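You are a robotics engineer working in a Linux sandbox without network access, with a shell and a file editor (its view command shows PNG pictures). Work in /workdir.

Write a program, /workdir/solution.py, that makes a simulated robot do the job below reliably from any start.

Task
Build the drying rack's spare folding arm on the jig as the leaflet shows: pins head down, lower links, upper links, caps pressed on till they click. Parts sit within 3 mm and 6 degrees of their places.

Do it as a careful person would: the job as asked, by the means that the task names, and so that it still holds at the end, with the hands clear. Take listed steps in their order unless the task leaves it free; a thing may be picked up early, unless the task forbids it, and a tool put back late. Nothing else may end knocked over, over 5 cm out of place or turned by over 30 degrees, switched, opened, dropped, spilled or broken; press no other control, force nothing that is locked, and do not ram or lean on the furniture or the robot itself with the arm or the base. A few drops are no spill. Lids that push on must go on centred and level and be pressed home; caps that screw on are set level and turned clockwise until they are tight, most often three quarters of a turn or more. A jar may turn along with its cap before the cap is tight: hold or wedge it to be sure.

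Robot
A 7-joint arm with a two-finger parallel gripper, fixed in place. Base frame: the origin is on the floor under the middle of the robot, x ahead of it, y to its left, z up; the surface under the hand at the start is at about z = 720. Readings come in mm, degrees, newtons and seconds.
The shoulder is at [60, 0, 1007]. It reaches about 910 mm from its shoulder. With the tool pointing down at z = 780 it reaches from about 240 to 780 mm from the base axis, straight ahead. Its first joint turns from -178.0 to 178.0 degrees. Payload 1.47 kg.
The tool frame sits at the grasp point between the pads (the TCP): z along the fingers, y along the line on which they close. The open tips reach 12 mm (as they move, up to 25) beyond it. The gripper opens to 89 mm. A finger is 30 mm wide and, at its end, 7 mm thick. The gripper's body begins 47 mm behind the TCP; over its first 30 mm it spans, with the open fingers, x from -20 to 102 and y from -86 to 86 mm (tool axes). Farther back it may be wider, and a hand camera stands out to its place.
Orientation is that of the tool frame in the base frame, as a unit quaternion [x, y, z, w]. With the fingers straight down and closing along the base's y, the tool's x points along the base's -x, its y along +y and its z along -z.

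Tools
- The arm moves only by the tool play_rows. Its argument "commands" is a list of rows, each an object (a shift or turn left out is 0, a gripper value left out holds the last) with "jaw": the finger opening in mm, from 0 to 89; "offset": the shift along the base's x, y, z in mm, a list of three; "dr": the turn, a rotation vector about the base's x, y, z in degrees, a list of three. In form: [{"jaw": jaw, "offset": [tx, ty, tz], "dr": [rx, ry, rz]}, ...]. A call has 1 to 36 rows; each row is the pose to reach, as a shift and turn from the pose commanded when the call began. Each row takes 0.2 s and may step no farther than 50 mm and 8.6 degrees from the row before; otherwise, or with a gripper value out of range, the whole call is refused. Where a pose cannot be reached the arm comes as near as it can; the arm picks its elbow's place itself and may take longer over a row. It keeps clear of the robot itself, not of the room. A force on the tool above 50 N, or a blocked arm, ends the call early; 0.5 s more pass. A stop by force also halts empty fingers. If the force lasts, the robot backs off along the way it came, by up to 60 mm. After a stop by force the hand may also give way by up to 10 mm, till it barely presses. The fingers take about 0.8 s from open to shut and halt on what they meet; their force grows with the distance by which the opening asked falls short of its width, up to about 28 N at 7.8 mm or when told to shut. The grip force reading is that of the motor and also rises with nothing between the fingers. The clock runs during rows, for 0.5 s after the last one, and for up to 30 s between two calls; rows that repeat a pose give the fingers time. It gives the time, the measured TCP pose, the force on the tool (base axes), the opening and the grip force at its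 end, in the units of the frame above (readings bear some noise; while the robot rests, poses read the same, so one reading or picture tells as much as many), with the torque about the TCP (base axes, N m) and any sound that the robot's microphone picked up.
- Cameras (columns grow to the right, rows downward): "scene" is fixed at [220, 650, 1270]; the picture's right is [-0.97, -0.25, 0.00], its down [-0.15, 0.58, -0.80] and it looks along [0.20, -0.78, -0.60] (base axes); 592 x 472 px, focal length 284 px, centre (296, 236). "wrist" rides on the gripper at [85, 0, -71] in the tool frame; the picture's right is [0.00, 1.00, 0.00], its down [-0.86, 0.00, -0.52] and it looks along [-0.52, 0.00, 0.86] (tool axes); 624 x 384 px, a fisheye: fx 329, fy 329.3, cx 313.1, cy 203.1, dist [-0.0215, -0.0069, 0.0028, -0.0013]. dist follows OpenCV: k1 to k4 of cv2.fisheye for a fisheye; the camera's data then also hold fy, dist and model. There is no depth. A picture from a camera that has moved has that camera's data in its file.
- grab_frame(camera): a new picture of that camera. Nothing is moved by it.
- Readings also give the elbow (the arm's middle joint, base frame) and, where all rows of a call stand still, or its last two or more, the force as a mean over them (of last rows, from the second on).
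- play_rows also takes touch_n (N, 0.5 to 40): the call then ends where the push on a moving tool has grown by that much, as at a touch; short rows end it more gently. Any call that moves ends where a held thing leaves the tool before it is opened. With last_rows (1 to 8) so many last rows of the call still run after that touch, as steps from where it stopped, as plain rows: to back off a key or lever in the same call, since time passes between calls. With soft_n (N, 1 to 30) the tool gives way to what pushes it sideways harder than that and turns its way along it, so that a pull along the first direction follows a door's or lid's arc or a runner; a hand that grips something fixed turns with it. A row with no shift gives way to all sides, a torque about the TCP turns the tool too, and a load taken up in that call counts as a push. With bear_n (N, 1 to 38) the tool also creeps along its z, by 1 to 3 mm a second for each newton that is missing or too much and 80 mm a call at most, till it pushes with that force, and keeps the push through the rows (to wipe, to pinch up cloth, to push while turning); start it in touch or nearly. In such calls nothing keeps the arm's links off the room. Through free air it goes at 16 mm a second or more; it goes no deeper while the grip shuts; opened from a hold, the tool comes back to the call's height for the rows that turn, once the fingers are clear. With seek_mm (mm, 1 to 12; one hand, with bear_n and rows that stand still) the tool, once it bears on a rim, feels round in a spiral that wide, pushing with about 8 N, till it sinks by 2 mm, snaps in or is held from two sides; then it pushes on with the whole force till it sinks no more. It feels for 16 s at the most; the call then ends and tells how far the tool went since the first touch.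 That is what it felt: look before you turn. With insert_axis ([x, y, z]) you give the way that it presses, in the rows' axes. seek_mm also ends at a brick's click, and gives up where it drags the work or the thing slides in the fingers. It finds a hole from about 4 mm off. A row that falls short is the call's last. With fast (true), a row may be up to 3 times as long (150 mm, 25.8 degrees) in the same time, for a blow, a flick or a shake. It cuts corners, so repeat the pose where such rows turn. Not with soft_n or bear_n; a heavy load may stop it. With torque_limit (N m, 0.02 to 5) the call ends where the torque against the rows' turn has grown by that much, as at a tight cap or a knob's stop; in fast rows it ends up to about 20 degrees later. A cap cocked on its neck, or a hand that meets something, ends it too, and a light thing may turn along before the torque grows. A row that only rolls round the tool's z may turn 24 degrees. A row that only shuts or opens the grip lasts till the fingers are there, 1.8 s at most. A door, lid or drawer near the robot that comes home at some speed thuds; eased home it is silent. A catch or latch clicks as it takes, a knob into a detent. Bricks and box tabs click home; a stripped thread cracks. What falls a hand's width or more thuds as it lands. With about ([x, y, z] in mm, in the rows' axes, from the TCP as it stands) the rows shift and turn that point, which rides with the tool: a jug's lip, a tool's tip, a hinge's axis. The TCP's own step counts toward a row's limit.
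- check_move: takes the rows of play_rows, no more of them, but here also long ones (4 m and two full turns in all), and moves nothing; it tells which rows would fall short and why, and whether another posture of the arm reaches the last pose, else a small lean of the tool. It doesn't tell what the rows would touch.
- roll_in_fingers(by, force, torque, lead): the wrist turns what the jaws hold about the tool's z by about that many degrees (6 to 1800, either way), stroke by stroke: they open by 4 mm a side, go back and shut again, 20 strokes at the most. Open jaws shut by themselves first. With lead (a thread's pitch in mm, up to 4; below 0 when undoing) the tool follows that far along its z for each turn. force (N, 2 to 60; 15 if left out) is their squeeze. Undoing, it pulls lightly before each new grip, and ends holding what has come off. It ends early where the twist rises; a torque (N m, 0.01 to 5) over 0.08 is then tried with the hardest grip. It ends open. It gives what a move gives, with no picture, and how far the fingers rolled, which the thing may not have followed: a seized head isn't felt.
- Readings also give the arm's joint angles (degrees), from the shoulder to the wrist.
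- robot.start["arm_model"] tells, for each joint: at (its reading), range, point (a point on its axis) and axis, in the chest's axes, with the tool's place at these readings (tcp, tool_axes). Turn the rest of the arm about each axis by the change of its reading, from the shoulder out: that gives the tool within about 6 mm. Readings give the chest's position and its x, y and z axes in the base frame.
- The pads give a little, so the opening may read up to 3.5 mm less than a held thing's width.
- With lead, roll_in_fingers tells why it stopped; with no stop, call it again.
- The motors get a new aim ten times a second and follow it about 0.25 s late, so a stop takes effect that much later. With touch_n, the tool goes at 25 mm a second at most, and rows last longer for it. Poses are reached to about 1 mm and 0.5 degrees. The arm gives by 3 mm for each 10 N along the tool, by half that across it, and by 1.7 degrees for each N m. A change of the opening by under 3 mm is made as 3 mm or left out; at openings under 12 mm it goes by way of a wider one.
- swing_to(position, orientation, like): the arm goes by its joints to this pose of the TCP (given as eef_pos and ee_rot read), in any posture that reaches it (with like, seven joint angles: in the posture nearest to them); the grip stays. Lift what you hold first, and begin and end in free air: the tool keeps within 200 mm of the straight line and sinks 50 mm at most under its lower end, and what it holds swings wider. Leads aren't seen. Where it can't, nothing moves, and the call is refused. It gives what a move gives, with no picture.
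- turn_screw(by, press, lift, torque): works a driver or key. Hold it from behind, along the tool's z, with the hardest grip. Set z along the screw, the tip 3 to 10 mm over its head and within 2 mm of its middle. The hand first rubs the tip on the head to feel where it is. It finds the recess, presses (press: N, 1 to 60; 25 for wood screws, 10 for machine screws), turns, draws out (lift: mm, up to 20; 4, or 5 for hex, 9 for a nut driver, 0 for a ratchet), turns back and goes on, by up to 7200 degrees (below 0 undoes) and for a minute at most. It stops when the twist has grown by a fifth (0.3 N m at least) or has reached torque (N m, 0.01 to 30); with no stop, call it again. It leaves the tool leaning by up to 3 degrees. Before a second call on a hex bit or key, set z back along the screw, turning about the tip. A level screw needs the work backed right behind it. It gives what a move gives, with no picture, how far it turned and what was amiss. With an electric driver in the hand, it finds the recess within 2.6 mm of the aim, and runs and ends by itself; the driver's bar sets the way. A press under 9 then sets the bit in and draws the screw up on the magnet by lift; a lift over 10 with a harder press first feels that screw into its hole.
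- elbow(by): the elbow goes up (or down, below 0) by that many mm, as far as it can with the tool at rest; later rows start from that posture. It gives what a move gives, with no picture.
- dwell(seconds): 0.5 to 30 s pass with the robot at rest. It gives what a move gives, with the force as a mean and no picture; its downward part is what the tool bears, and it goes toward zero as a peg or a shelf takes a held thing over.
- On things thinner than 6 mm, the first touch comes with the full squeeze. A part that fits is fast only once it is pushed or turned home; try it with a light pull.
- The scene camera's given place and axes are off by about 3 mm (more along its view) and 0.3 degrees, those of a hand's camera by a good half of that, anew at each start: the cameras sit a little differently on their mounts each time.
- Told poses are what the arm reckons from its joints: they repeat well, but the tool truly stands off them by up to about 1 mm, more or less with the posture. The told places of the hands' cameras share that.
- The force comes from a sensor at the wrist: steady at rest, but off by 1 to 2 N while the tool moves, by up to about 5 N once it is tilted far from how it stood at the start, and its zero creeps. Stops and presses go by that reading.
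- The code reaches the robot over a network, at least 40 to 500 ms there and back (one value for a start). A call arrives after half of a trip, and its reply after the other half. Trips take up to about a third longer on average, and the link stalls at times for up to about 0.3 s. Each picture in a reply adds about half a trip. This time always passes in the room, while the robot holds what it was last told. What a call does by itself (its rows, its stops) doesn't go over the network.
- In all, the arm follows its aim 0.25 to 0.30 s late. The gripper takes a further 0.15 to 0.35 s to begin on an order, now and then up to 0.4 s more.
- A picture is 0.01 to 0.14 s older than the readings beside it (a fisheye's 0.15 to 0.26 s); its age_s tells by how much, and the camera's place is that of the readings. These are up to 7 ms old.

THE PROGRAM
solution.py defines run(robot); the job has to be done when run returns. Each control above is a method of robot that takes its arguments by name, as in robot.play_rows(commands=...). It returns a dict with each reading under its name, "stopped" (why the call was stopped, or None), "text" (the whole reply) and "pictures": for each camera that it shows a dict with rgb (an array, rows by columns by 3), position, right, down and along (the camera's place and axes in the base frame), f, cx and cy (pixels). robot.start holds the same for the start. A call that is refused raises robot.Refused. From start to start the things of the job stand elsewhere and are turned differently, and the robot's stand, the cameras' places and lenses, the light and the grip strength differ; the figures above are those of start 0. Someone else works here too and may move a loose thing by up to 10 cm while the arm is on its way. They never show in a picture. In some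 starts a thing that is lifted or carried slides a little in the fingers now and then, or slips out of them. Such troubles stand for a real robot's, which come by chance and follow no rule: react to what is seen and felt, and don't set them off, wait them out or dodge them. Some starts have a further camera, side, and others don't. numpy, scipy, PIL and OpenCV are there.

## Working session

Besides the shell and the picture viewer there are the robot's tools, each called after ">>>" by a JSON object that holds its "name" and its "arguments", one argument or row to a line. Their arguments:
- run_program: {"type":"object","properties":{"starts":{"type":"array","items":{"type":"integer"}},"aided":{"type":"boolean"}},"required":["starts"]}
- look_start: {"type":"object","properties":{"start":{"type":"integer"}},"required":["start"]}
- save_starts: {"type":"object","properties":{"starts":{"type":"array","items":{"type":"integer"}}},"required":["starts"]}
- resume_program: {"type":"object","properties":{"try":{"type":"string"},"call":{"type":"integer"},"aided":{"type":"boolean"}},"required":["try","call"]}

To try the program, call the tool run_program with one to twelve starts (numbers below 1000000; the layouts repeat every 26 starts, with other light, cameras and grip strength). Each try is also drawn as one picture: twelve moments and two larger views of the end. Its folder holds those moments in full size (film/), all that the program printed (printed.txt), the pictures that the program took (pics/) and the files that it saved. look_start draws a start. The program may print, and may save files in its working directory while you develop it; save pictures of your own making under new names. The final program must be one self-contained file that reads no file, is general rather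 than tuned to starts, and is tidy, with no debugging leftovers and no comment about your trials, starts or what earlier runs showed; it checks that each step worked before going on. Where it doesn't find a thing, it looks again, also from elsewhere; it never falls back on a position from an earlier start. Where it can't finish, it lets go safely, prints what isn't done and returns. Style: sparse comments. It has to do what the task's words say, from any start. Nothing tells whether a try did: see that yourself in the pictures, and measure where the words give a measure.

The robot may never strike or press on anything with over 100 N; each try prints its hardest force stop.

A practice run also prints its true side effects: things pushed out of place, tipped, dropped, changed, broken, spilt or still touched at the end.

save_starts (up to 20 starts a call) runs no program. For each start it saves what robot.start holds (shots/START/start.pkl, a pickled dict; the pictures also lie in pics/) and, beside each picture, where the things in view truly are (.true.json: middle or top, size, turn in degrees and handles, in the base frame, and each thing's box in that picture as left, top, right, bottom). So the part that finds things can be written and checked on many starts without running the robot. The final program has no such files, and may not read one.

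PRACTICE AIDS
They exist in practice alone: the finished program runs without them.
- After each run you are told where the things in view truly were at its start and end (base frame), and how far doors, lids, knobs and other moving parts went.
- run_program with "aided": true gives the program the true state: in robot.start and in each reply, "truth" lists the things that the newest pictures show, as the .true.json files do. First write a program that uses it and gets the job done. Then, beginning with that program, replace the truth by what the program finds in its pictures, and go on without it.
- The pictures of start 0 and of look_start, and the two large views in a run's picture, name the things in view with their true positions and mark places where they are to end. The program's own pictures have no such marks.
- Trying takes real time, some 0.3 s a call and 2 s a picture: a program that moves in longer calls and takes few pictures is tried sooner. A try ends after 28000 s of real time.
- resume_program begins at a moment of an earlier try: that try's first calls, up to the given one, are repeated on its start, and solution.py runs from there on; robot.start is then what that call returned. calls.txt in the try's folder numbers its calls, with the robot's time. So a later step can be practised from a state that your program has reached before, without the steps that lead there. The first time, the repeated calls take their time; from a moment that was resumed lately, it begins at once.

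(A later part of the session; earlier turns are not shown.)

View /workdir/v/m.png

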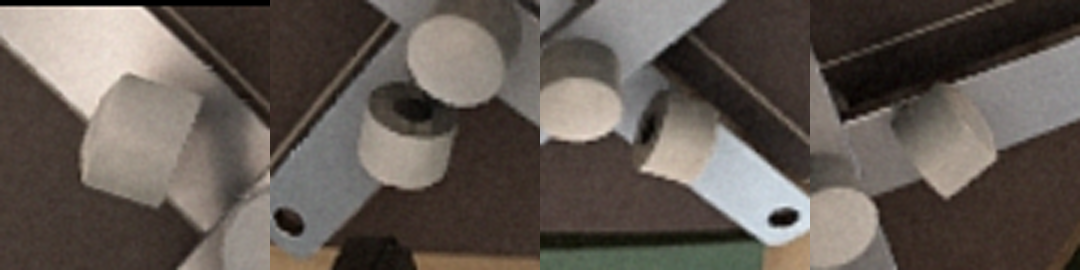

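```bash
cd /workdir && wc -l src/*.py && cat src/a_head.py src/b_view.py
```

```text
  149 src/a_head.py
  293 src/b_view.py
  357 src/c_find.py
  135 src/d_arm.py
  164 src/e_plan.py
  402 src/f_job.py
  100 src/z_dev.py
   28 src/z_drop.py
 1628 total
"""Builds the drying rack's spare folding arm on its jig: pins, lower links, upper links, caps.

Lengths are in mm and angles in degrees, in the base frame unless named otherwise.
"""
from contextlib import suppress
from copy import copy
from dataclasses import dataclass, field
from itertools import product

import cv2
import numpy as np
from scipy import ndimage
from scipy.optimize import least_squares
from scipy.spatial.transform import Rotation

TABLE, BOARD_TOP, JIG_TOP, RAIL_TOP, SOCKET_TOP = 720., 729., 738., 741., 752.
SOCKET_DEPTH, SOCKET_OUTER, SOCKET_INNER = 6., 14., 8.5
SOCKETS = np.array([[55., 0, 0], [0, 60, 0], [0, -60, 0], [-55, 0, 0]])
JIG_HALF, BOARD_HALF = (80., 150.), (100., 115.)
RAILS, RAIL_HALF = np.array([[48., 53, 12], [48, -53, 12]]), (46., 4.5)
PITCH, LINK_HALF, LINK_THICK, LINK_HOLE = 81.4, 10., 5., 4.5
PIN, SUNK_PIN, CAP, LINK, EDGEWISE = 'pin', 'pin in its socket', 'cap', 'link', 'link on its edge'
# A link's half width and its height, as it lies or stands.
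BARS = {LINK: (LINK_HALF, LINK_THICK), EDGEWISE: (LINK_THICK / 2, 2 * LINK_HALF)}
# Coaxial cylinders (from, to, radius), measured from the middle along the axis that points up when assembled.
SHAPES = {PIN: [(-13., -7., 7.9), (-7., 13., 3.9)], SUNK_PIN: [(-7.2, -7., 7.9), (-7., 13., 3.9)],
          CAP: [(-7., 7., 9.4)]}
# Resting poses (tilt, height of the middle).
STANDING, LYING = {PIN: (0., 13.), CAP: (0., 7.)}, {PIN: (103., 5.8), CAP: (90., 9.4)}
GRIP_WIDTH = {PIN: 7.8, CAP: 18.8, LINK: 20.}
# How far above its seat a part may stop and still be surely on its way in.
ENGAGED = {PIN: 3.5, CAP: 4., LINK: 6.}
# The least scores for a blob and for a fitted outline to count as a part.
SPOT, FIT, CAP_FIT_ON_JIG = {PIN: .2, CAP: .12}, {PIN: .12, CAP: .15, LINK: .45, EDGEWISE: .6}, .24

PAD_HALF, PAD_REACH = 15., 25.
# A finger's thickness, and how far behind its tip it has it.
FINGER = ((0, 0), (7, 0), (13.5, 8), (14, 21), (30, 36))
HOVER = 825.
# The arm's give in mm per newton, and the forces on a cap that is held and on one that is pressed from above.
GIVE, HELD_FORCE, FULL_FORCE = .55, 21., 41.
UP = np.array([0., 0, 1])


class Trouble(Exception):
    """The job can't go on."""


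class Blocked(Trouble):
    """The arm can't get to where it should."""


class Dropped(Exception):
    """The held part has left the fingers."""


def unit(v):
    v = np.asarray(v, float)
    return v / np.maximum(np.linalg.norm(v, axis=-1, keepdims=True), 1e-9)


def turn(vector):
    return Rotation.from_rotvec(np.radians(vector)).as_matrix()


def heading(yaw):
    a = np.radians(yaw)
    return np.stack([np.cos(a), np.sin(a), 0 * a], -1)


def yaw_of(v):
    return float(np.degrees(np.arctan2(v[1], v[0])))


def angle(a, b):
    return float(np.degrees(np.arccos(np.clip(unit(a) @ unit(b), -1, 1))))


def wrap(a):
    return (a + 180) % 360 - 180


def apart(a, b):
    return float(np.hypot(a[0] - b[0], a[1] - b[1]))


def at(p, z):
    return np.array([p[0], p[1], z], float)


def hand(yaw, tilt=0.):
    """Fingers down with the camera towards yaw; a positive tilt raises the camera's side."""
    return turn([0, 0, yaw]) @ turn([0, -tilt, 0]) @ np.diag([1., -1, -1])


def disc(radius):
    return cv2.getStructuringElement(cv2.MORPH_ELLIPSE, (2 * radius + 1,) * 2)


def box_points(xs, ys, zs):
    return np.stack(np.meshgrid(xs, ys, zs), -1).reshape(-1, 3).astype(float)


@dataclass(eq=False)
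class Part:
    """A pin, cap or link. A link's centre lies on its top face and its axis points to its square end."""
    kind: str
    centre: np.ndarray
    axis: np.ndarray
    score: float = 0.
    missed: list = field(default_factory=list)

    @property
    def tilt(self):
        return angle(self.axis, UP)

    def moved(self, rotation, shift):
        return Part(self.kind, rotation @ self.centre + shift, rotation @ self.axis, self.score, self.missed)

    def from_middle_line(self, point):
        """How far a point is from a link's middle line, seen from above."""
        return Plate(self.centre, yaw_of(self.axis), (PITCH, 0)).distance(point)

    def hull(self, up=UP):
        """Points on the part's edges."""
        if self.kind in BARS:
            half, height = BARS[self.kind]
            local = box_points(np.linspace(-1, 1, 15) * (PITCH + LINK_HALF), [-half, half], [0, -height])
        else:
            local = np.concatenate([np.c_[np.full(16, end), radius * heading(np.arange(16) * 22.5)[:, :2]]
                                    for low, high, radius in SHAPES[self.kind] for end in np.linspace(low, high, 3)])
        side = unit(np.cross(up + [1e-3, 2e-3, 0], self.axis))
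        return self.centre + local @ np.array([self.axis, side, np.cross(self.axis, side)])


@dataclass
class Plate:
    """A level rectangle, its corners rounded outwards by radius."""
    centre: np.ndarray
    yaw: float = 0.
    half: tuple = (0., 0.)
    radius: float = 0.

    def place(self, local):
        return self.centre + np.asarray(local) @ turn([0, 0, self.yaw]).T

    def distance(self, points):
        local = (points - self.centre) @ turn([0, 0, self.yaw])
        return np.linalg.norm(np.maximum(abs(local[..., :2]) - self.half, 0), axis=-1) - self.radius
class View:
    """A wrist picture as log colours (yellow, red, light, white), read at points in the room."""

    def __init__(self, picture, tcp, rotation, opening, mount):
        self.picture, self.tcp, self.rotation, self.mount = picture, tcp, rotation, mount
        self.axes = np.array([picture['right'], picture['down'], picture['along']], float)
        rgb = cv2.GaussianBlur(picture['rgb'].astype(np.float32), (0, 0), .7)
        r, g, b = np.moveaxis(np.log(rgb + 6), 2, 0)
        self.colour = np.dstack([(r + g) / 2 - b, r - g, (r + g + b) / 3, np.minimum(np.minimum(r, g), b)])
        self.gleam = (rgb[..., :2].min(2) > 200) & (rgb[..., 1] > rgb[..., 2] + 6)
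        self.clear = np.zeros(rgb.shape[:2], np.uint8)
        self.mask_hand(opening)

    @property
    def eye(self):
        return self.picture['position'] + self.mount[:3] @ self.axes

    def mask_hand(self, opening):
        height, width = self.clear.shape
        rows, cols = np.ogrid[2:height - 2, 2:width - 2]
        self.clear[2:-2, 2:-2] = np.hypot(cols - width / 2, rows - height / 2) < .54 * width
        reach = PAD_REACH - max(0., opening - 20) ** 2.4 / 2050
        for side in (-1, 1):
            for thick, low, high in ((9, 2, -22), (16, -19, -45), (36, -32, -60)):
                ys = side * (opening / 2 + np.array([-2, thick]))
                self.hide(self.tcp + box_points([-17, 17], ys, [reach + low, reach + high]) @ self.rotation.T)

    def hide(self, corners):
        cv2.fillConvexPoly(self.clear, cv2.convexHull(self.project(corners).astype(np.int32)), 0)

    def without(self, links):
        """The same view with these links blanked out."""
        view = copy(self)
        view.clear = self.clear.copy()
        for link in links:
            hull = link.hull()
            for station in np.linspace(-PITCH, PITCH, 6):
                view.hide(hull[abs((hull - link.centre) @ link.axis - station) < 27])
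        view.clear = cv2.erode(view.clear, disc(2))
        return view

    def project(self, points):
        pic = self.picture
        c = ((points - self.eye) @ (self.axes.T @ turn(self.mount[3:]))).astype(np.float32)
        radius = np.maximum(np.hypot(c[..., 0], c[..., 1]), 1e-6)
        t = np.minimum(np.arctan2(radius, c[..., 2]), 1.4)
        k, t2 = [float(d) for d in pic['dist']], t * t
        scale = t * (1 + t2 * (k[0] + t2 * (k[1] + t2 * (k[2] + t2 * k[3])))) / radius
        return np.stack([pic['f'] * scale * c[..., 0] + pic['cx'] - .5,
                         pic['fy'] * scale * c[..., 1] + pic['cy'] - .5], -1)

    def read(self, points, image=None):
        """The image's values at rows of points, and whether each point can be seen."""
        pixels = self.project(points).astype(np.float32)
        values = cv2.remap(self.colour if image is None else image, pixels, None, cv2.INTER_LINEAR,
                           borderMode=cv2.BORDER_REPLICATE)
        return values, cv2.remap(self.clear, pixels, None, cv2.INTER_NEAREST) > 0

    def brass(self, wood):
        """How much each pixel is brass, its rim being judged against what lies behind it."""
        yellow = self.colour[..., 0] - wood[0]
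        yellow[self.gleam & (cv2.dilate(yellow, disc(7)) > .25)] = .4
        behind = cv2.erode(np.minimum(yellow, 0), disc(2))
        core = cv2.dilate((yellow > .2).astype(np.float32), disc(2))
        share = np.clip((yellow - behind - .05) / (.3 - behind), 0, 1) * core
        return cv2.morphologyEx(share.astype(np.float32), cv2.MORPH_CLOSE, disc(2))


class Grid:
    """A level raster of the work area."""

    def __init__(self, low, high, step):
        self.low, self.step = np.array(low[:2], float), step
        xs, ys = (np.arange(low[i], high[i], step) for i in (0, 1))
        self.xy = np.stack(np.meshgrid(xs, ys, indexing='ij'), -1)

    def points(self, z):
        return np.dstack([self.xy, np.full(self.xy.shape[:2], z)])

    def lookup(self, image, points):
        index = np.rint((points[..., :2] - self.low) / self.step).astype(int)
        return image[np.clip(index[..., 0], 0, image.shape[0] - 1), np.clip(index[..., 1], 0, image.shape[1] - 1)]

    def ring(self, inner, outer):
        n = int(outer / self.step) + 1
        r = np.hypot(*np.ogrid[-n:n + 1, -n:n + 1]) * self.step
        return ((r >= inner) & (r <= outer)).astype(np.uint8)

    def mean(self, image, inner, outer):
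        kernel = self.ring(inner, outer).astype(np.float32)
        return cv2.filter2D(image, -1, kernel / kernel.sum())

    def box_mean(self, image, yaw, xs, ys):
        n = int(np.hypot(max(map(abs, xs)), max(map(abs, ys))) / self.step) + 1
        x, y, _ = np.moveaxis(np.dstack(np.mgrid[-n:n + 1, -n:n + 1, 0:1]) * self.step @ turn([0, 0, yaw]), 2, 0)
        kernel = ((x >= xs[0]) & (x <= xs[1]) & (y >= ys[0]) & (y <= ys[1])).astype(np.float32)
        return cv2.filter2D(image, -1, kernel / kernel.sum())

    def peaks(self, score, least, spacing):
        tops = (score >= cv2.dilate(score, self.ring(0, spacing))) & (score > least)
        return sorted(zip(score[tops], self.xy[tops]), key=lambda peak: -peak[0])


def climb(score, start, spread, reach, rounds=10, count=120):
    """Maximises score(poses, reach) by a shrinking random search; reach is the edge probe's length."""
    rng = np.random.default_rng(0)
    best, spread = np.array(start, float), np.array(spread, float)
    for probe in np.geomspace(*reach, rounds):
        poses = best + rng.normal(size=(count, len(best))) * spread
        poses[0] = best
        elite = poses[np.argsort(-score(poses, probe))[:count // 10]]
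        best, spread = elite.mean(0), .3 * spread + .7 * elite.std(0)
    return best, float(score(best[None], reach[1])[0])


def edges(view, points, normals, reach, image=None):
    """How well the picture shows an edge at these points with their outward normals, and which can be seen.
    Inside lies something pale, or whatever is high in the given image."""
    inner, seen_inner = view.read(points - reach * normals, image)
    outer, seen_outer = view.read(points + reach * normals, image)
    step = inner - outer
    if image is None:
        size = np.sqrt(4 * step[..., 0] ** 2 + 6 * step[..., 1] ** 2 + step[..., 2] ** 2)
        step = size / (size + .2) * np.where(step[..., 3] > -.02, 1, .35)
    return step, seen_inner & seen_outer


def round_outline(kind, centres, axes, eye):
    """Outlines of pins or caps, as seen from eye."""
    centres, axes = centres[:, None], unit(axes)[:, None]
    sight = unit(eye - centres)
    facing = (sight * axes).sum(-1, keepdims=True)
    near = unit(sight - facing * axes + 1e-6)
    across, along = np.cross(axes, near), unit(axes - facing * sight + 1e-6)
    side_on = np.sqrt(np.maximum(1 - facing ** 2, 1e-6))
    phi = np.radians(np.linspace(-80, 80, 9))[:, None]
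    arc = np.hypot(np.cos(phi), facing * np.sin(phi)) * np.pi / 9
    pieces = []
    for n, (low, high, radius) in enumerate(SHAPES[kind]):
        found = []
        for end, height in ((-1, low), (1, high))[n:]:
            rim = radius - 1.1 * n
            for half in (1, -1) if kind == CAP else (1,):
                radial = np.sin(phi) * across - half * np.where(end * facing > 0, 1, -1) * np.cos(phi) * near
                normal = unit(half * end * np.cos(phi) * along + abs(facing) * np.sin(phi) * across)
                shown = 1 if half == 1 else np.clip(3 * end * facing, 0, .7)
                found.append((centres + height * axes + rim * radial, normal, rim * arc * shown))
        heights = np.linspace(low + 1, high - 1 - 2 * n, int((high - low) / 2.5))[:, None]
        for side in (-1, 1):
            line = centres + heights * axes + side * radius * across
            found.append((line, np.broadcast_to(side * across, line.shape), 2.5 * side_on + 0 * heights))
        points, normals, weights = (np.concatenate(item, 1) for item in zip(*found))
        for low, high, radius in SHAPES[kind][:n] + SHAPES[kind][n + 1:]:
            offset = points + .5 * normals - centres
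            a, b = (offset * along).sum(-1, keepdims=True), (offset * across).sum(-1, keepdims=True)
            beyond = (a - np.clip(a, low * side_on, high * side_on)) / np.maximum(abs(facing), .05)
            weights = weights * (np.hypot(beyond, b) > radius)
        pieces.append((points, normals, weights[..., 0]))
    return [np.concatenate(item, 1) for item in zip(*pieces)]


def circle(centre, radius, count, pale=1, span=(0, 360)):
    """Flat outlines are rows of point, normal (away from the pale side) and height of the wall below."""
    normals = heading(np.linspace(*span, count, endpoint=False) + (span[1] - span[0]) / count / 2)
    return np.c_[np.asarray(centre) + radius * normals, pale * normals, np.zeros(count)]


def segment(a, b, normal, count, wall=0.):
    return np.c_[np.linspace(a, b, count), np.tile([*normal, wall], (count, 1))]


def slab(half, z, wall):
    x, y = half
    return np.vstack([segment([s * x, 5 - y, z], [s * x, y - 5, z], [-s, 0, 0], 16, wall) for s in (-1, 1)]
                     + [segment([5 - x, s * y, z], [x - 5, s * y, z], [0, -s, 0], 16, wall) for s in (-1, 1)])


def socket_outline(centre):
    return np.vstack([circle(centre, SOCKET_OUTER, 20), circle(centre, SOCKET_INNER, 12, -1)])


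JIG_OUTLINE = np.vstack([socket_outline(s) for s in SOCKETS] + [slab(JIG_HALF, JIG_TOP - SOCKET_TOP, JIG_TOP - TABLE)])
BOARD_OUTLINE = slab(BOARD_HALF, 0, BOARD_TOP - TABLE)
LINK_EDGES = np.vstack(
    [segment([-PITCH, s * LINK_HALF, 0], [PITCH, s * LINK_HALF, 0], [0, s, 0], 20) for s in (-1, 1)]
    + [circle([s * PITCH, 0, 0], LINK_HALF, 3, span=(70 - 90 * s, 110 - 90 * s)) for s in (-1, 1)])
BAR_OUTLINES = {
    LINK: np.vstack([LINK_EDGES] + [circle([x, 0, 0], LINK_HOLE, 12, -1) for x in (-PITCH, 0, PITCH)]),
    EDGEWISE: np.vstack([segment([-PITCH, s * LINK_THICK / 2, 0], [PITCH, s * LINK_THICK / 2, 0], [0, s, 0], 24)
                         for s in (-1, 1)])}


def flat_score(views, outline):
    """Scores a flat outline at poses (x, y, z, yaw) or (x, y, z, yaw, rise of its x axis)."""
    def score(poses, reach):
        rise = poses[:, 4] if poses.shape[1] > 4 else 0 * poses[:, 3]
        frames = Rotation.from_euler('yz', np.c_[-rise, poses[:, 3]], degrees=True).as_matrix().transpose(0, 2, 1)
        points, normals = poses[:, None, :3] + outline[:, :3] @ frames, outline[:, 3:6] @ frames
        found = []
        for view in views:
            walls = outline[:, 6:] * (((view.eye - points) * normals).sum(-1, keepdims=True) < 0)
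            found.append(edges(view, points - walls * UP, normals, reach))
        step, seen = np.concatenate(found, 2)
        return (step * seen).sum(1) / np.maximum(seen.sum(1), .3 * seen.shape[1])
    return score


def round_score(views, kind, wood):
    images = [None if kind == CAP else view.brass(wood) for view in views]

    def score(poses, reach):
        total = 0
        for view, image in zip(views, images):
            points, normals, lengths = round_outline(kind, poses[:, :3], poses[:, 3:], view.eye)
            far = max(1., np.linalg.norm(poses[0, :3] - view.eye) / 220)
            step, seen = edges(view, points, normals, reach * far, image)
            total = total + ((step - .2) * seen * lengths).sum(1)
        return total / len(views) / (70 if kind == CAP else 60)
    return score


def fit_round(views, kind, near, wood, levels):
    """The pose of the pin or cap near a point; it stands or lies unless it is seen from close by to lean on an edge."""
    score, rng = round_score(views, kind, wood), np.random.default_rng(0)
    may_lean = len(levels) > 1 and min(np.linalg.norm(view.eye - at(near, levels[-1])) for view in views) < 270
    fits = []
    for (tilt, height), count, tries, trust in ((STANDING[kind], 500, 1, 1), (LYING[kind], 2000, 3, 1),
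                                                ((50, 13), 1500, 2, .88))[:2 + may_lean]:
        def posed(x):
            return np.c_[x[:, :3], heading(x[:, 3]) * np.sin(np.radians(tilt)) + UP * np.cos(np.radians(tilt))]
        x = np.c_[near[:2] + rng.normal(size=(count, 2)) * 5, rng.choice(levels, count) + height,
                  rng.uniform(0, 360, count)]
        x = x[np.argsort(-score(posed(x), 2.5))]
        for _ in range(tries):
            best, value = climb(lambda y, reach: score(posed(y), reach), x[0], [2, 2, 2, 12], (2.2, .7), 10, 80)
            fits.append((value * trust, posed(best[None])[0]))
            if tilt and may_lean:
                pose, value = climb(score, fits[-1][1], [1.] * 3 + [.13] * 3, (1.4, .7))
                fits.append((value * .88, pose))
            x = x[abs(wrap(x[:, 3] - x[0, 3])) > 35]
    parts = [Part(kind, pose[:3], unit(pose[3:]), value) for value, pose in fits]
    part = max(parts, key=lambda part: part.score - (unevenness(views, part) if kind == CAP else 0))
    if kind == CAP and hole_evidence(views, part, 1) > hole_evidence(views, part, -1):
        part.axis = -part.axis
    return part


def unevenness(views, cap):
    """How much the light varies over a cap's face and along its wall, where a true pose shows hardly any change."""
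    phi, total = np.radians(np.arange(-180, 180, 22.5))[:, None], 0.
    for view in views:
        sight = unit(view.eye - cap.centre)
        facing = sight @ cap.axis
        near = unit(sight - facing * cap.axis + 1e-6)
        radial = np.cos(phi) * near + np.sin(phi) * np.cross(cap.axis, near)
        face, _ = view.read(cap.centre + 7 * np.sign(facing) * cap.axis + np.multiply.outer([6, 7.5], radial))
        wall, _ = view.read(cap.centre + np.outer(np.linspace(-4.5, 4.5, 5), cap.axis)[:, None] + 9.4 * radial[6:11])
        total += facing ** 2 * face[..., 2].std() + (1 - facing ** 2) * wall[..., 2].std(0).mean()
    return total / len(views)


def hole_evidence(views, cap, end):
    """Above zero if one end of a cap shows a dark middle, below if it shows a plain face."""
    axis = end * cap.axis
    high = unit(UP - axis[2] * axis) if abs(axis[2]) < .9 else unit(np.cross(axis, [1, 0, 0]))
    phi = np.radians(np.linspace(-70, 70, 9))[:, None]
    radial = np.cos(phi) * high + np.sin(phi) * np.cross(axis, high)
    evidence = 0.
    for view in views:
        colour, seen = view.read(cap.centre + 7 * axis + np.array([1., 2.2, 6, 7.2])[:, None, None] * radial)
        darkness = np.median(colour[2:, :, 2]) - np.median(colour[:2, :, 2])
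        evidence += (darkness - .22) * max(unit(view.eye - cap.centre) @ axis - .2, 0) * seen.all()
    return evidence


def spot(view, kind, grid, wood, z=TABLE + 15):
    """A map of how much each place of the grid looks like a pin or a cap."""
    points = grid.points(z)
    colour, seen = view.read(points)
    seen = cv2.erode(seen.astype(np.uint8), grid.ring(0, 9)) * (np.linalg.norm(points - view.eye, axis=2) < 480)
    colour = colour - wood
    if kind == PIN:
        return grid.mean(np.clip(colour[..., 0] - .05, 0, .6), 0, 5) * seen
    pale = colour[..., 3] - np.maximum(colour[..., 0] + .25, 0)
    colour[..., 3] = cv2.morphologyEx(pale, cv2.MORPH_OPEN, grid.ring(0, 2.2))
    face = grid.mean(colour, 4, 7)
    smooth = grid.mean(np.ascontiguousarray(colour[..., 3]), 0, 2.5)
    shifts = np.rint(heading(np.arange(0., 360, 30))[:, :2] * 16 / grid.step).astype(int)
    around = np.sort([np.roll(smooth, shift, (0, 1)) for shift in shifts], 0)[-3]
    tint = np.hypot(face[..., 0] + .2, 1.5 * (face[..., 1] + .1))
    return (face[..., 3] - around - 2 * np.maximum(tint - .15, 0)) * seen
```

```bash
cd /workdir && cat src/c_find.py
```

```text
def wood_colour(views):
    grid = Grid((300, -500), (700, 500), 4.)
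    colours = np.concatenate([colour[seen] for colour, seen in (view.read(grid.points(TABLE)) for view in views)])
    return np.median(colours[colours[:, 0] > np.median(colours[:, 0])], 0).astype(np.float32)


def find_jig(views):
    """The jig, by its four pale rings, with its centre at the height of their tops."""
    grid, best = Grid((330, -330), (790, 330), 2.), (.25, None, None)
    for view in views:
        colour, seen = view.read(grid.points(SOCKET_TOP))
        light = np.ascontiguousarray(colour[..., 3])
        rings = np.minimum(grid.mean(light, 9, 13) - grid.mean(light, 19, 24), .7) * seen
        rings = cv2.dilate(rings, grid.ring(0, 3))
        for yaw in range(-45, 46, 3):
            shifts = np.rint(Plate(np.zeros(3), yaw).place(SOCKETS)[:, :2] / grid.step).astype(int)
            each = [np.roll(rings, -shift, (0, 1)) for shift in shifts]
            score = (np.min(each, 0) + np.mean(each, 0)) / 2
            if score.max() > best[0]:
                best = score.max(), grid.xy[np.unravel_index(score.argmax(), score.shape)], yaw
    if best[1] is None:
        return None
    pose, value = climb(flat_score(views, JIG_OUTLINE), [*best[1], SOCKET_TOP, best[2]], [3, 3, 0, 3], (3, 1.2), 12)
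    return Plate(pose[:3], pose[3]) if value > .3 else None


def calibrate(views, jig):
    """Corrects the camera's mount, which all views share, from where they show the sockets; returns the jig."""
    sights, mount = [], views[0].mount
    for view in views:
        for local, socket in zip(SOCKETS, jig.place(SOCKETS)):
            reach = np.linalg.norm(socket - view.eye) / 250
            if reach < 1.5 and view.read(circle(socket, 19, 12)[None, :, :3])[1].all():
                pose, value = climb(flat_score([view], socket_outline(np.zeros(3))), [*socket, 0], [1.5, 1.5, 0, 0],
                                    (2.5, reach), 9, 60)
                if value > .3:
                    sights.append((view, local, view.project(pose[:3])))

    def misses(x):
        mount[:] = x[4:]
        plate = Plate(x[:3], x[3])
        pixels = [view.project(plate.place(local)) - pixel for view, local, pixel in sights]
        return np.r_[np.ravel(pixels) / .3, (x[2] - SOCKET_TOP) / .5, x[4:7] / 2, x[7:] / .25]

    def slopes(x):
        return np.transpose([(misses(x + step) - misses(x - step)) / .1 for step in .05 * np.eye(len(x))])
    x = least_squares(misses, np.r_[jig.centre, jig.yaw, mount], slopes, loss='soft_l1').x
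    mount[:] = x[4:]
    return Plate(at(x, SOCKET_TOP), x[3])


def best_turns(grid, scores, yaws, least, spacing):
    """Peaks of a stack of maps, one for each yaw, as (score, xy, yaw)."""
    index = np.argmax(scores, 0)
    return [(value, xy, yaws[grid.lookup(index, xy)]) for value, xy in grid.peaks(np.max(scores, 0), least, spacing)]


def find_boards(views, wood):
    grid, yaws = Grid((200, -750), (950, 750), 5.), np.arange(-45, 45, 5)
    colours, seen = zip(*(view.read(grid.points(BOARD_TOP)) for view in views))
    painted = np.clip((wood[1] - np.array(colours)[..., 1] - .08) / .1, 0, 1)
    painted = ((painted * seen).sum(0) / np.maximum(np.sum(seen, 0), 1)).astype(np.float32)
    x, y = BOARD_HALF
    scores = [2.5 * grid.box_mean(painted, yaw, (-x, x), (-y, y))
              - 2 * grid.box_mean(painted, yaw, (-x - 20, x + 20), (-y - 20, y + 20)) for yaw in yaws]
    boards = []
    for _, xy, yaw in best_turns(grid, scores, yaws, .3, 120)[:4]:
        pose, value = climb(flat_score(views, BOARD_OUTLINE), [*xy, BOARD_TOP, yaw], [6, 6, 0, 3], (7, 1.5), 14)
        if value > .42 and all(apart(pose, board.centre) > 100 for board in boards):
            boards.append(Plate(pose[:3], pose[3], BOARD_HALF))
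    return boards


def fit_link(views, guess, spread=(6, 6, 5, 3, 3), reach=(4, .9), count=160):
    start = [*guess.centre, yaw_of(guess.axis), 90 - guess.tilt]
    pose, value = climb(flat_score(views, BAR_OUTLINES[guess.kind]), start, spread, reach, 16, count)
    axis = turn([0, 0, pose[3]]) @ turn([0, -pose[4], 0])[:, 0]
    return Part(guess.kind, pose[:3], axis, value)


def squareness(views, link):
    """Above zero if the end that the link's axis points to is the square one."""
    side = np.cross(UP, link.axis)
    total = 0.
    for end in (1, -1):
        for view in views:
            probes = np.array([[[7.6, 7.6], [3.5, 7], [13, 13]], [[7.6, -7.6], [3.5, -7], [13, -13]]])
            colour, seen = view.read(link.centre + end * (PITCH + probes[..., :1]) * link.axis + probes[..., 1:] * side)
            corner, face, beyond = np.moveaxis(colour, 1, 0)
            share = ((corner - beyond) * (face - beyond)).sum(1) / (((face - beyond) ** 2).sum(1) + .05)
            total += end * ((np.clip(share, 0, 1) - .5) * seen.all(1)).sum()
    return total / len(views)


def spot_links(view, wood):
    """Guesses of links, from pale bars."""
    grid, yaws = Grid(view.eye[:2] - 400, view.eye[:2] + 400, 3.), np.arange(0, 180, 5)
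    colour, seen = view.read(grid.points(RAIL_TOP))
    colour = colour - wood
    pale = colour[..., 3] - 2 * np.maximum(np.hypot(colour[..., 0] + .27, 1.5 * (colour[..., 1] + .13)) - .12, 0)
    pale = np.clip(pale, -.8, .4) * seen
    length = (-PITCH - 6, PITCH + 6)
    scores = [grid.box_mean(pale, yaw, length, (-6, 6))
              - np.maximum(*(grid.box_mean(pale, yaw, length, ys) for ys in ((-22, -14), (14, 22)))) for yaw in yaws]
    return [Part(LINK, at(xy, RAIL_TOP), heading(yaw), value)
            for value, xy, yaw in best_turns(grid, scores, yaws, .4, 30)]


def tall_things(views, wood, grid, plates):
    """A safe guess of the heights of what is neither bare table nor a plate, nor small."""
    points = grid.points(TABLE)
    known = np.zeros(points.shape[:2], np.uint8)
    for view in views:
        colour, seen = view.read(points)
        yellow, red, light, _ = np.moveaxis(grid.mean(colour, 0, 4) - wood, 2, 0)
        known |= seen & (abs(yellow - .03) < .15) & (abs(red) < .085) & (light > -.6)
    known = cv2.morphologyEx(known, cv2.MORPH_OPEN, grid.ring(0, 8))
    for plate in plates:
        known |= plate.distance(points) < 12
    unknown = cv2.morphologyEx(1 - known, cv2.MORPH_OPEN, grid.ring(0, 22))
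    unknown = cv2.morphologyEx(unknown, cv2.MORPH_CLOSE, grid.ring(0, 30))
    depth = ndimage.distance_transform_edt(unknown) * grid.step
    return (TABLE + np.minimum(unknown * 20 + 3 * depth, 280)).astype(np.float32)


def refit(plate, views, outline):
    """Follows small shifts of a plate."""
    score, known = flat_score(views, outline), np.r_[plate.centre, plate.yaw]
    pose, value = climb(lambda poses, reach: score(poses, reach) - .003 * np.linalg.norm(poses - known, axis=1),
                        known, [2, 2, 0, .7], (2.5, .8), 10, 80)
    if value > .25:
        plate.centre, plate.yaw = pose[:3], pose[3]


def nearest_views(views, point, count):
    def remoteness(view):
        return np.linalg.norm(view.eye - point) + 1000 * (~view.read(circle(point, 15, 8)[None, :, :3])[1]).mean()
    return sorted(views, key=remoteness)[:count]


class Scene:
    """What is known of the table: fixtures, loose parts and those that are built in."""

    def __init__(self, wood, jig):
        self.wood, self.jig, self.grid = wood, jig, Grid((140, -800), (1000, 800), 4.)
        self.boards, self.loose, self.built, self.marks, self.tall = [], [], [], [], None

    @property
    def plates(self):
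        return [Plate(at(self.jig.centre, JIG_TOP), self.jig.yaw, JIG_HALF)] + self.boards

    def placed(self, seat):
        return seat.moved(turn([0, 0, self.jig.yaw]), self.jig.centre)

    @property
    def links(self):
        return [self.placed(seat) for seat in self.built if seat.kind == LINK]

    def on_jig(self, part, margin=0.):
        return self.plates[0].distance(part.hull()).min() <= margin

    def outline(self):
        """The edges of the jig and of the links on it."""
        rows, edge = JIG_OUTLINE, LINK_EDGES
        for link in (seat for seat in self.built if seat.kind == LINK):
            frame, free = turn([0, 0, yaw_of(link.axis)]).T, link.from_middle_line(rows[:, :3]) > LINK_HALF + 2
            rows = np.vstack([rows[free], np.c_[link.centre + edge[:, :3] @ frame, edge[:, 3:6] @ frame, edge[:, 6]]])
        return rows

    def sight_jig(self, views):
        """Where the views show the jig, which may have been moved; None if they don't."""
        score, known = flat_score(views, self.outline()), np.r_[self.jig.centre, self.jig.yaw]
        for spread, reach, count in ((2, 2.5, 100), (25, 10, 600), (50, 14, 1200), (75, 16, 2500)):
            pose, value = climb(score, known, [spread, spread, 0, spread / 6], (reach, 1.2), 16, count)
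            if value > .45:
                return Plate(pose[:3], pose[3])
        return None

    def has_moved(self, jig):
        return apart(jig.centre, self.jig.centre) > 2.4 or abs(jig.yaw - self.jig.yaw) > 1.3

    def sits(self, views, seat):
        """Whether the views show a part on its seat; a cap has to hide its pin."""
        target = self.placed(seat)
        if seat.kind == CAP and any(view.read(target.centre[None, None], view.brass(self.wood))[0] > .5 for view in views):
            return False
        if seat.kind == LINK:
            part = fit_link(views, target, (3, 3, 3, 1, 2), (2.5, .8))
        else:
            score = round_score(views, SUNK_PIN if seat.kind == PIN else CAP, self.wood)
            pose, value = climb(score, [*target.centre, *UP], [2, 2, 3, .1, .1, 0], (2., .7))
            part = Part(seat.kind, pose[:3], unit(pose[3:]), value)
        return bool(part.score > FIT[seat.kind] and apart(part.centre, target.centre) < 3.5
                    and abs(part.centre[2] - target.centre[2]) < 3.5
                    and angle(part.axis, target.axis) < (4 if seat.kind == LINK else 10))

    def fixtures(self):
        rails = [Plate(centre, board.yaw, RAIL_HALF) for board in self.boards for centre in board.place(RAILS)]
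        return self.plates + rails + [Plate(centre, radius=SOCKET_OUTER) for centre in self.jig.place(SOCKETS)]

    def blocks(self, skip):
        blocks = self.fixtures()
        for part in self.loose + [self.placed(seat) for seat in self.built]:
            if part not in skip:
                hull, yaw = part.hull(), yaw_of(part.axis)
                reach = abs((hull - part.centre) @ turn([0, 0, yaw]))[:, :2].max(0)
                radius = reach.min() * (.9 if abs(part.axis[2]) > .9 else .3)
                blocks.append(Plate(at(part.centre, hull[:, 2].max()), yaw, reach - radius, radius))
        return blocks

    def clearance(self, points, skip=()):
        """The least room that each set of points has, beside or above things; the table itself doesn't count."""
        tall = self.grid.lookup(self.tall, points)
        room = np.where(tall > TABLE, points[..., 2] - tall, 99.)
        middle = points.reshape(-1, 3).mean(0)
        extent, lowest = np.linalg.norm((points - middle)[..., :2], axis=-1).max(), points[..., 2].min()
        for block in self.blocks(skip):
            if block.centre[2] > lowest - 10 and block.distance(middle) < extent + 25:
                room = np.minimum(room, np.maximum(block.distance(points), 2.5 * (points[..., 2] - block.centre[2])))
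        return room.min(-1)

    def levels(self, point, within):
        """Heights of the surfaces that a thing near this point may rest on."""
        under = {block.centre[2] for block in self.blocks(self.loose) if block.distance(point) < within}
        rim = circle(point, within, 12)[:, :3]
        covered = any(plate.distance(rim).max() <= 0 for plate in self.plates)
        return sorted(under if covered else under | {TABLE})

    def is_tall(self, point):
        return self.grid.lookup(self.tall, np.asarray(point)) > TABLE + 40

    def measure(self, views, guess):
        """Fits a part near a guess and lets it rest on the surface that it nearly touches."""
        if guess.kind == LINK:
            return self.measure_link([view.without(self.links) for view in views], guess)
        if guess.kind == EDGEWISE:
            return fit_link(views, guess, (14, 14, 12, 7, 7), (3.5, 1), 2000)
        part = fit_round(views, guess.kind, guess.centre, self.wood, self.levels(guess.centre, 15))
        bottom = part.hull()[:, 2].min()
        sink = min((bottom - level for level in self.levels(part.centre, 5)), key=abs)
        if abs(sink) < 4.5:
            sight = np.mean([(view.eye - part.centre) / (view.eye - part.centre)[2] for view in views], 0)
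            part.centre = part.centre - sink * sight
        return part

    def measure_link(self, views, guess):
        guesses, eye = [guess], views[0].eye
        if self.on_jig(guess) and guess.centre[2] <= RAIL_TOP:
            guesses += [guess.moved(np.eye(3), (eye - guess.centre) * lift / (eye - guess.centre)[2]) for lift in (14, 26)]
        link = max((fit_link(views, guess) for guess in guesses), key=lambda fit: fit.score)
        if link.score < .7:
            shifted = [fit_link(views, link.moved(np.eye(3), s * PITCH * link.axis)) for s in (-1, 1)]
            link = max([link] + shifted, key=lambda fit: fit.score)
        top = min((level + LINK_THICK for level in (TABLE, BOARD_TOP, JIG_TOP, RAIL_TOP)),
                  key=lambda level: abs(level - link.centre[2]))
        if abs(top - link.centre[2]) < 4 and abs(link.axis[2]) < .04:
            level = Part(LINK, at(link.centre, top), heading(yaw_of(link.axis)))
            link = fit_link(views, level, (1.5, 1.5, 0, .7, 0), (1.5, .9))
        if squareness(views, link) < 0:
            link.axis = -link.axis
        return link

    def lies_flat(self, link):
        """Whether both long edges of a link rest on the same level."""
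        tops = [max([TABLE] + [block.centre[2] for block in self.fixtures() if block.distance(edge).min() < 3])
                for edge in link.hull().reshape(2, -1, 3)]
        return abs(link.axis[2]) < .01 and all(abs(link.centre[2] - LINK_THICK - top) < 1 for top in tops)

    def is_sound(self, fit):
        """Whether a fit is good enough to be a part; the jig's print and corners mimic caps."""
        return fit.score > (CAP_FIT_ON_JIG if fit.kind == CAP and self.on_jig(fit) else FIT[fit.kind])

    def is_known(self, find, skip=None):
        """Whether a find is just a socket, a mark or some part that is already accounted for."""
        others = [part for part in self.loose + [self.placed(seat) for seat in self.built] if part is not skip]
        links = [part for part in others if part.kind == LINK]
        if find.kind in BARS:
            return any(link.from_middle_line(find.centre) < 12 and abs(find.axis @ link.axis) > .99 for link in links)
        places = [part.centre for part in others if part.kind in (PIN, find.kind)] + self.marks
        if find.kind == CAP:
            places += list(self.jig.place(SOCKETS))
            for link in links:
                stands_on_it = find.centre[2] > link.centre[2] + 4 and abs(find.axis[2]) > .9
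                if link.from_middle_line(find.centre) < LINK_HALF + 2 and not stands_on_it:
                    return True
        return any(apart(find.centre, place) < 14 for place in places)

    def missing(self, kind):
        return len(SOCKETS) - sum(part.kind == kind for part in self.built + self.loose)

    def guesses(self, view, kind, grid, z=TABLE + 15):
        if kind in BARS:
            return spot_links(view.without(self.links), self.wood)
        return [Part(kind, at(xy, z), UP, value)
                for value, xy in grid.peaks(spot(view, kind, grid, self.wood, z), SPOT[kind], 12)]

    def search(self, views, grid, z=TABLE + 15):
        """Adds the best finds of the kinds that are not all accounted for."""
        for kind in (kind for kind in (LINK, PIN, CAP) if self.missing(kind) > 0):
            tried, fits = [], []
            for guess in sorted((guess for view in views for guess in self.guesses(view, kind, grid, z)),
                                key=lambda guess: -guess.score):
                fresh = len(tried) < 12 and all(apart(guess.centre, place) > 14 for place in tried)
                if fresh and not self.is_tall(guess.centre) and not self.is_known(guess):
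                    tried.append(guess.centre)
                    fits.append(self.measure(nearest_views(views, guess.centre, 3), guess))
            for part in sorted(fits, key=lambda fit: .15 * self.on_jig(fit) - fit.score):
                if self.missing(kind) > 0 and self.is_sound(part) and not self.is_known(part):
                    self.loose.append(part)

    def update(self, views):
        """Finds the boards, the tall things and the loose parts anew."""
        self.boards = find_boards(views, self.wood)
        self.tall, self.loose = tall_things(views, self.wood, self.grid, self.plates), []
        self.search(views, Grid((180, -720), (900, 720), 1.5))

    def review(self, views, pin_seats):
        """Finds anew which of the pins that no link holds sit in their sockets, and what else lies on the jig."""
        for seat in pin_seats:
            if all(link.from_middle_line(self.placed(seat).centre) > LINK_HALF for link in self.links):
                self.built = [other for other in self.built if other is not seat] + [seat] * self.sits(views, seat)
        doubtful = [part for part in self.loose if not part.score or self.on_jig(part)]
        self.loose = [part for part in self.loose if part not in doubtful]
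        self.search(views, Grid(self.jig.centre - 230, self.jig.centre + 230, 1.5), SOCKET_TOP - 3)
        for old in doubtful:
            same = [part for part in self.loose if part.kind == old.kind and apart(part.centre, old.centre) < 15]
            if same:
                same[0].missed = old.missed
            elif self.missing(old.kind) > 0:
                self.loose.append(old)

    def follow(self, view, part, radius):
        """Where a view shows a loose part, which may have been moved by up to radius; None if it doesn't."""
        beside = view.without(self.links)
        if part.score and part.kind == LINK:
            fit = fit_link([beside], part, (3, 3, 2, 1.5, 1))
            if fit.score > .6 and apart(fit.centre, part.centre) < 8:
                return part
        elif part.score and self.on_jig(part) and not beside.read(circle(part.centre, 6, 6)[None, :, :3])[1].all():
            return part
        grid = Grid(part.centre - radius - 20, part.centre + radius + 20, 1.5)
        guesses = self.guesses(view, part.kind, grid, part.centre[2] + 4)
        for guess in sorted(guesses, key=lambda guess: apart(guess.centre, part.centre))[:6]:
            distance = apart(guess.centre, part.centre)
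            if distance < 14 and part.kind not in BARS:
                return part
            if distance < radius and not self.is_tall(guess.centre) and not self.is_known(guess, part):
                find = self.measure([view], guess)
                if self.is_sound(find) and not self.is_known(find, part):
                    return find
        if part.kind == EDGEWISE or part.kind == LINK and not part.score:
            find = self.measure([view], Part(EDGEWISE, at(part.centre, self.levels(part.centre, 60)[-1] + 8), part.axis))
            if self.is_sound(find):
                return part if part.kind == EDGEWISE else find
        return None
```

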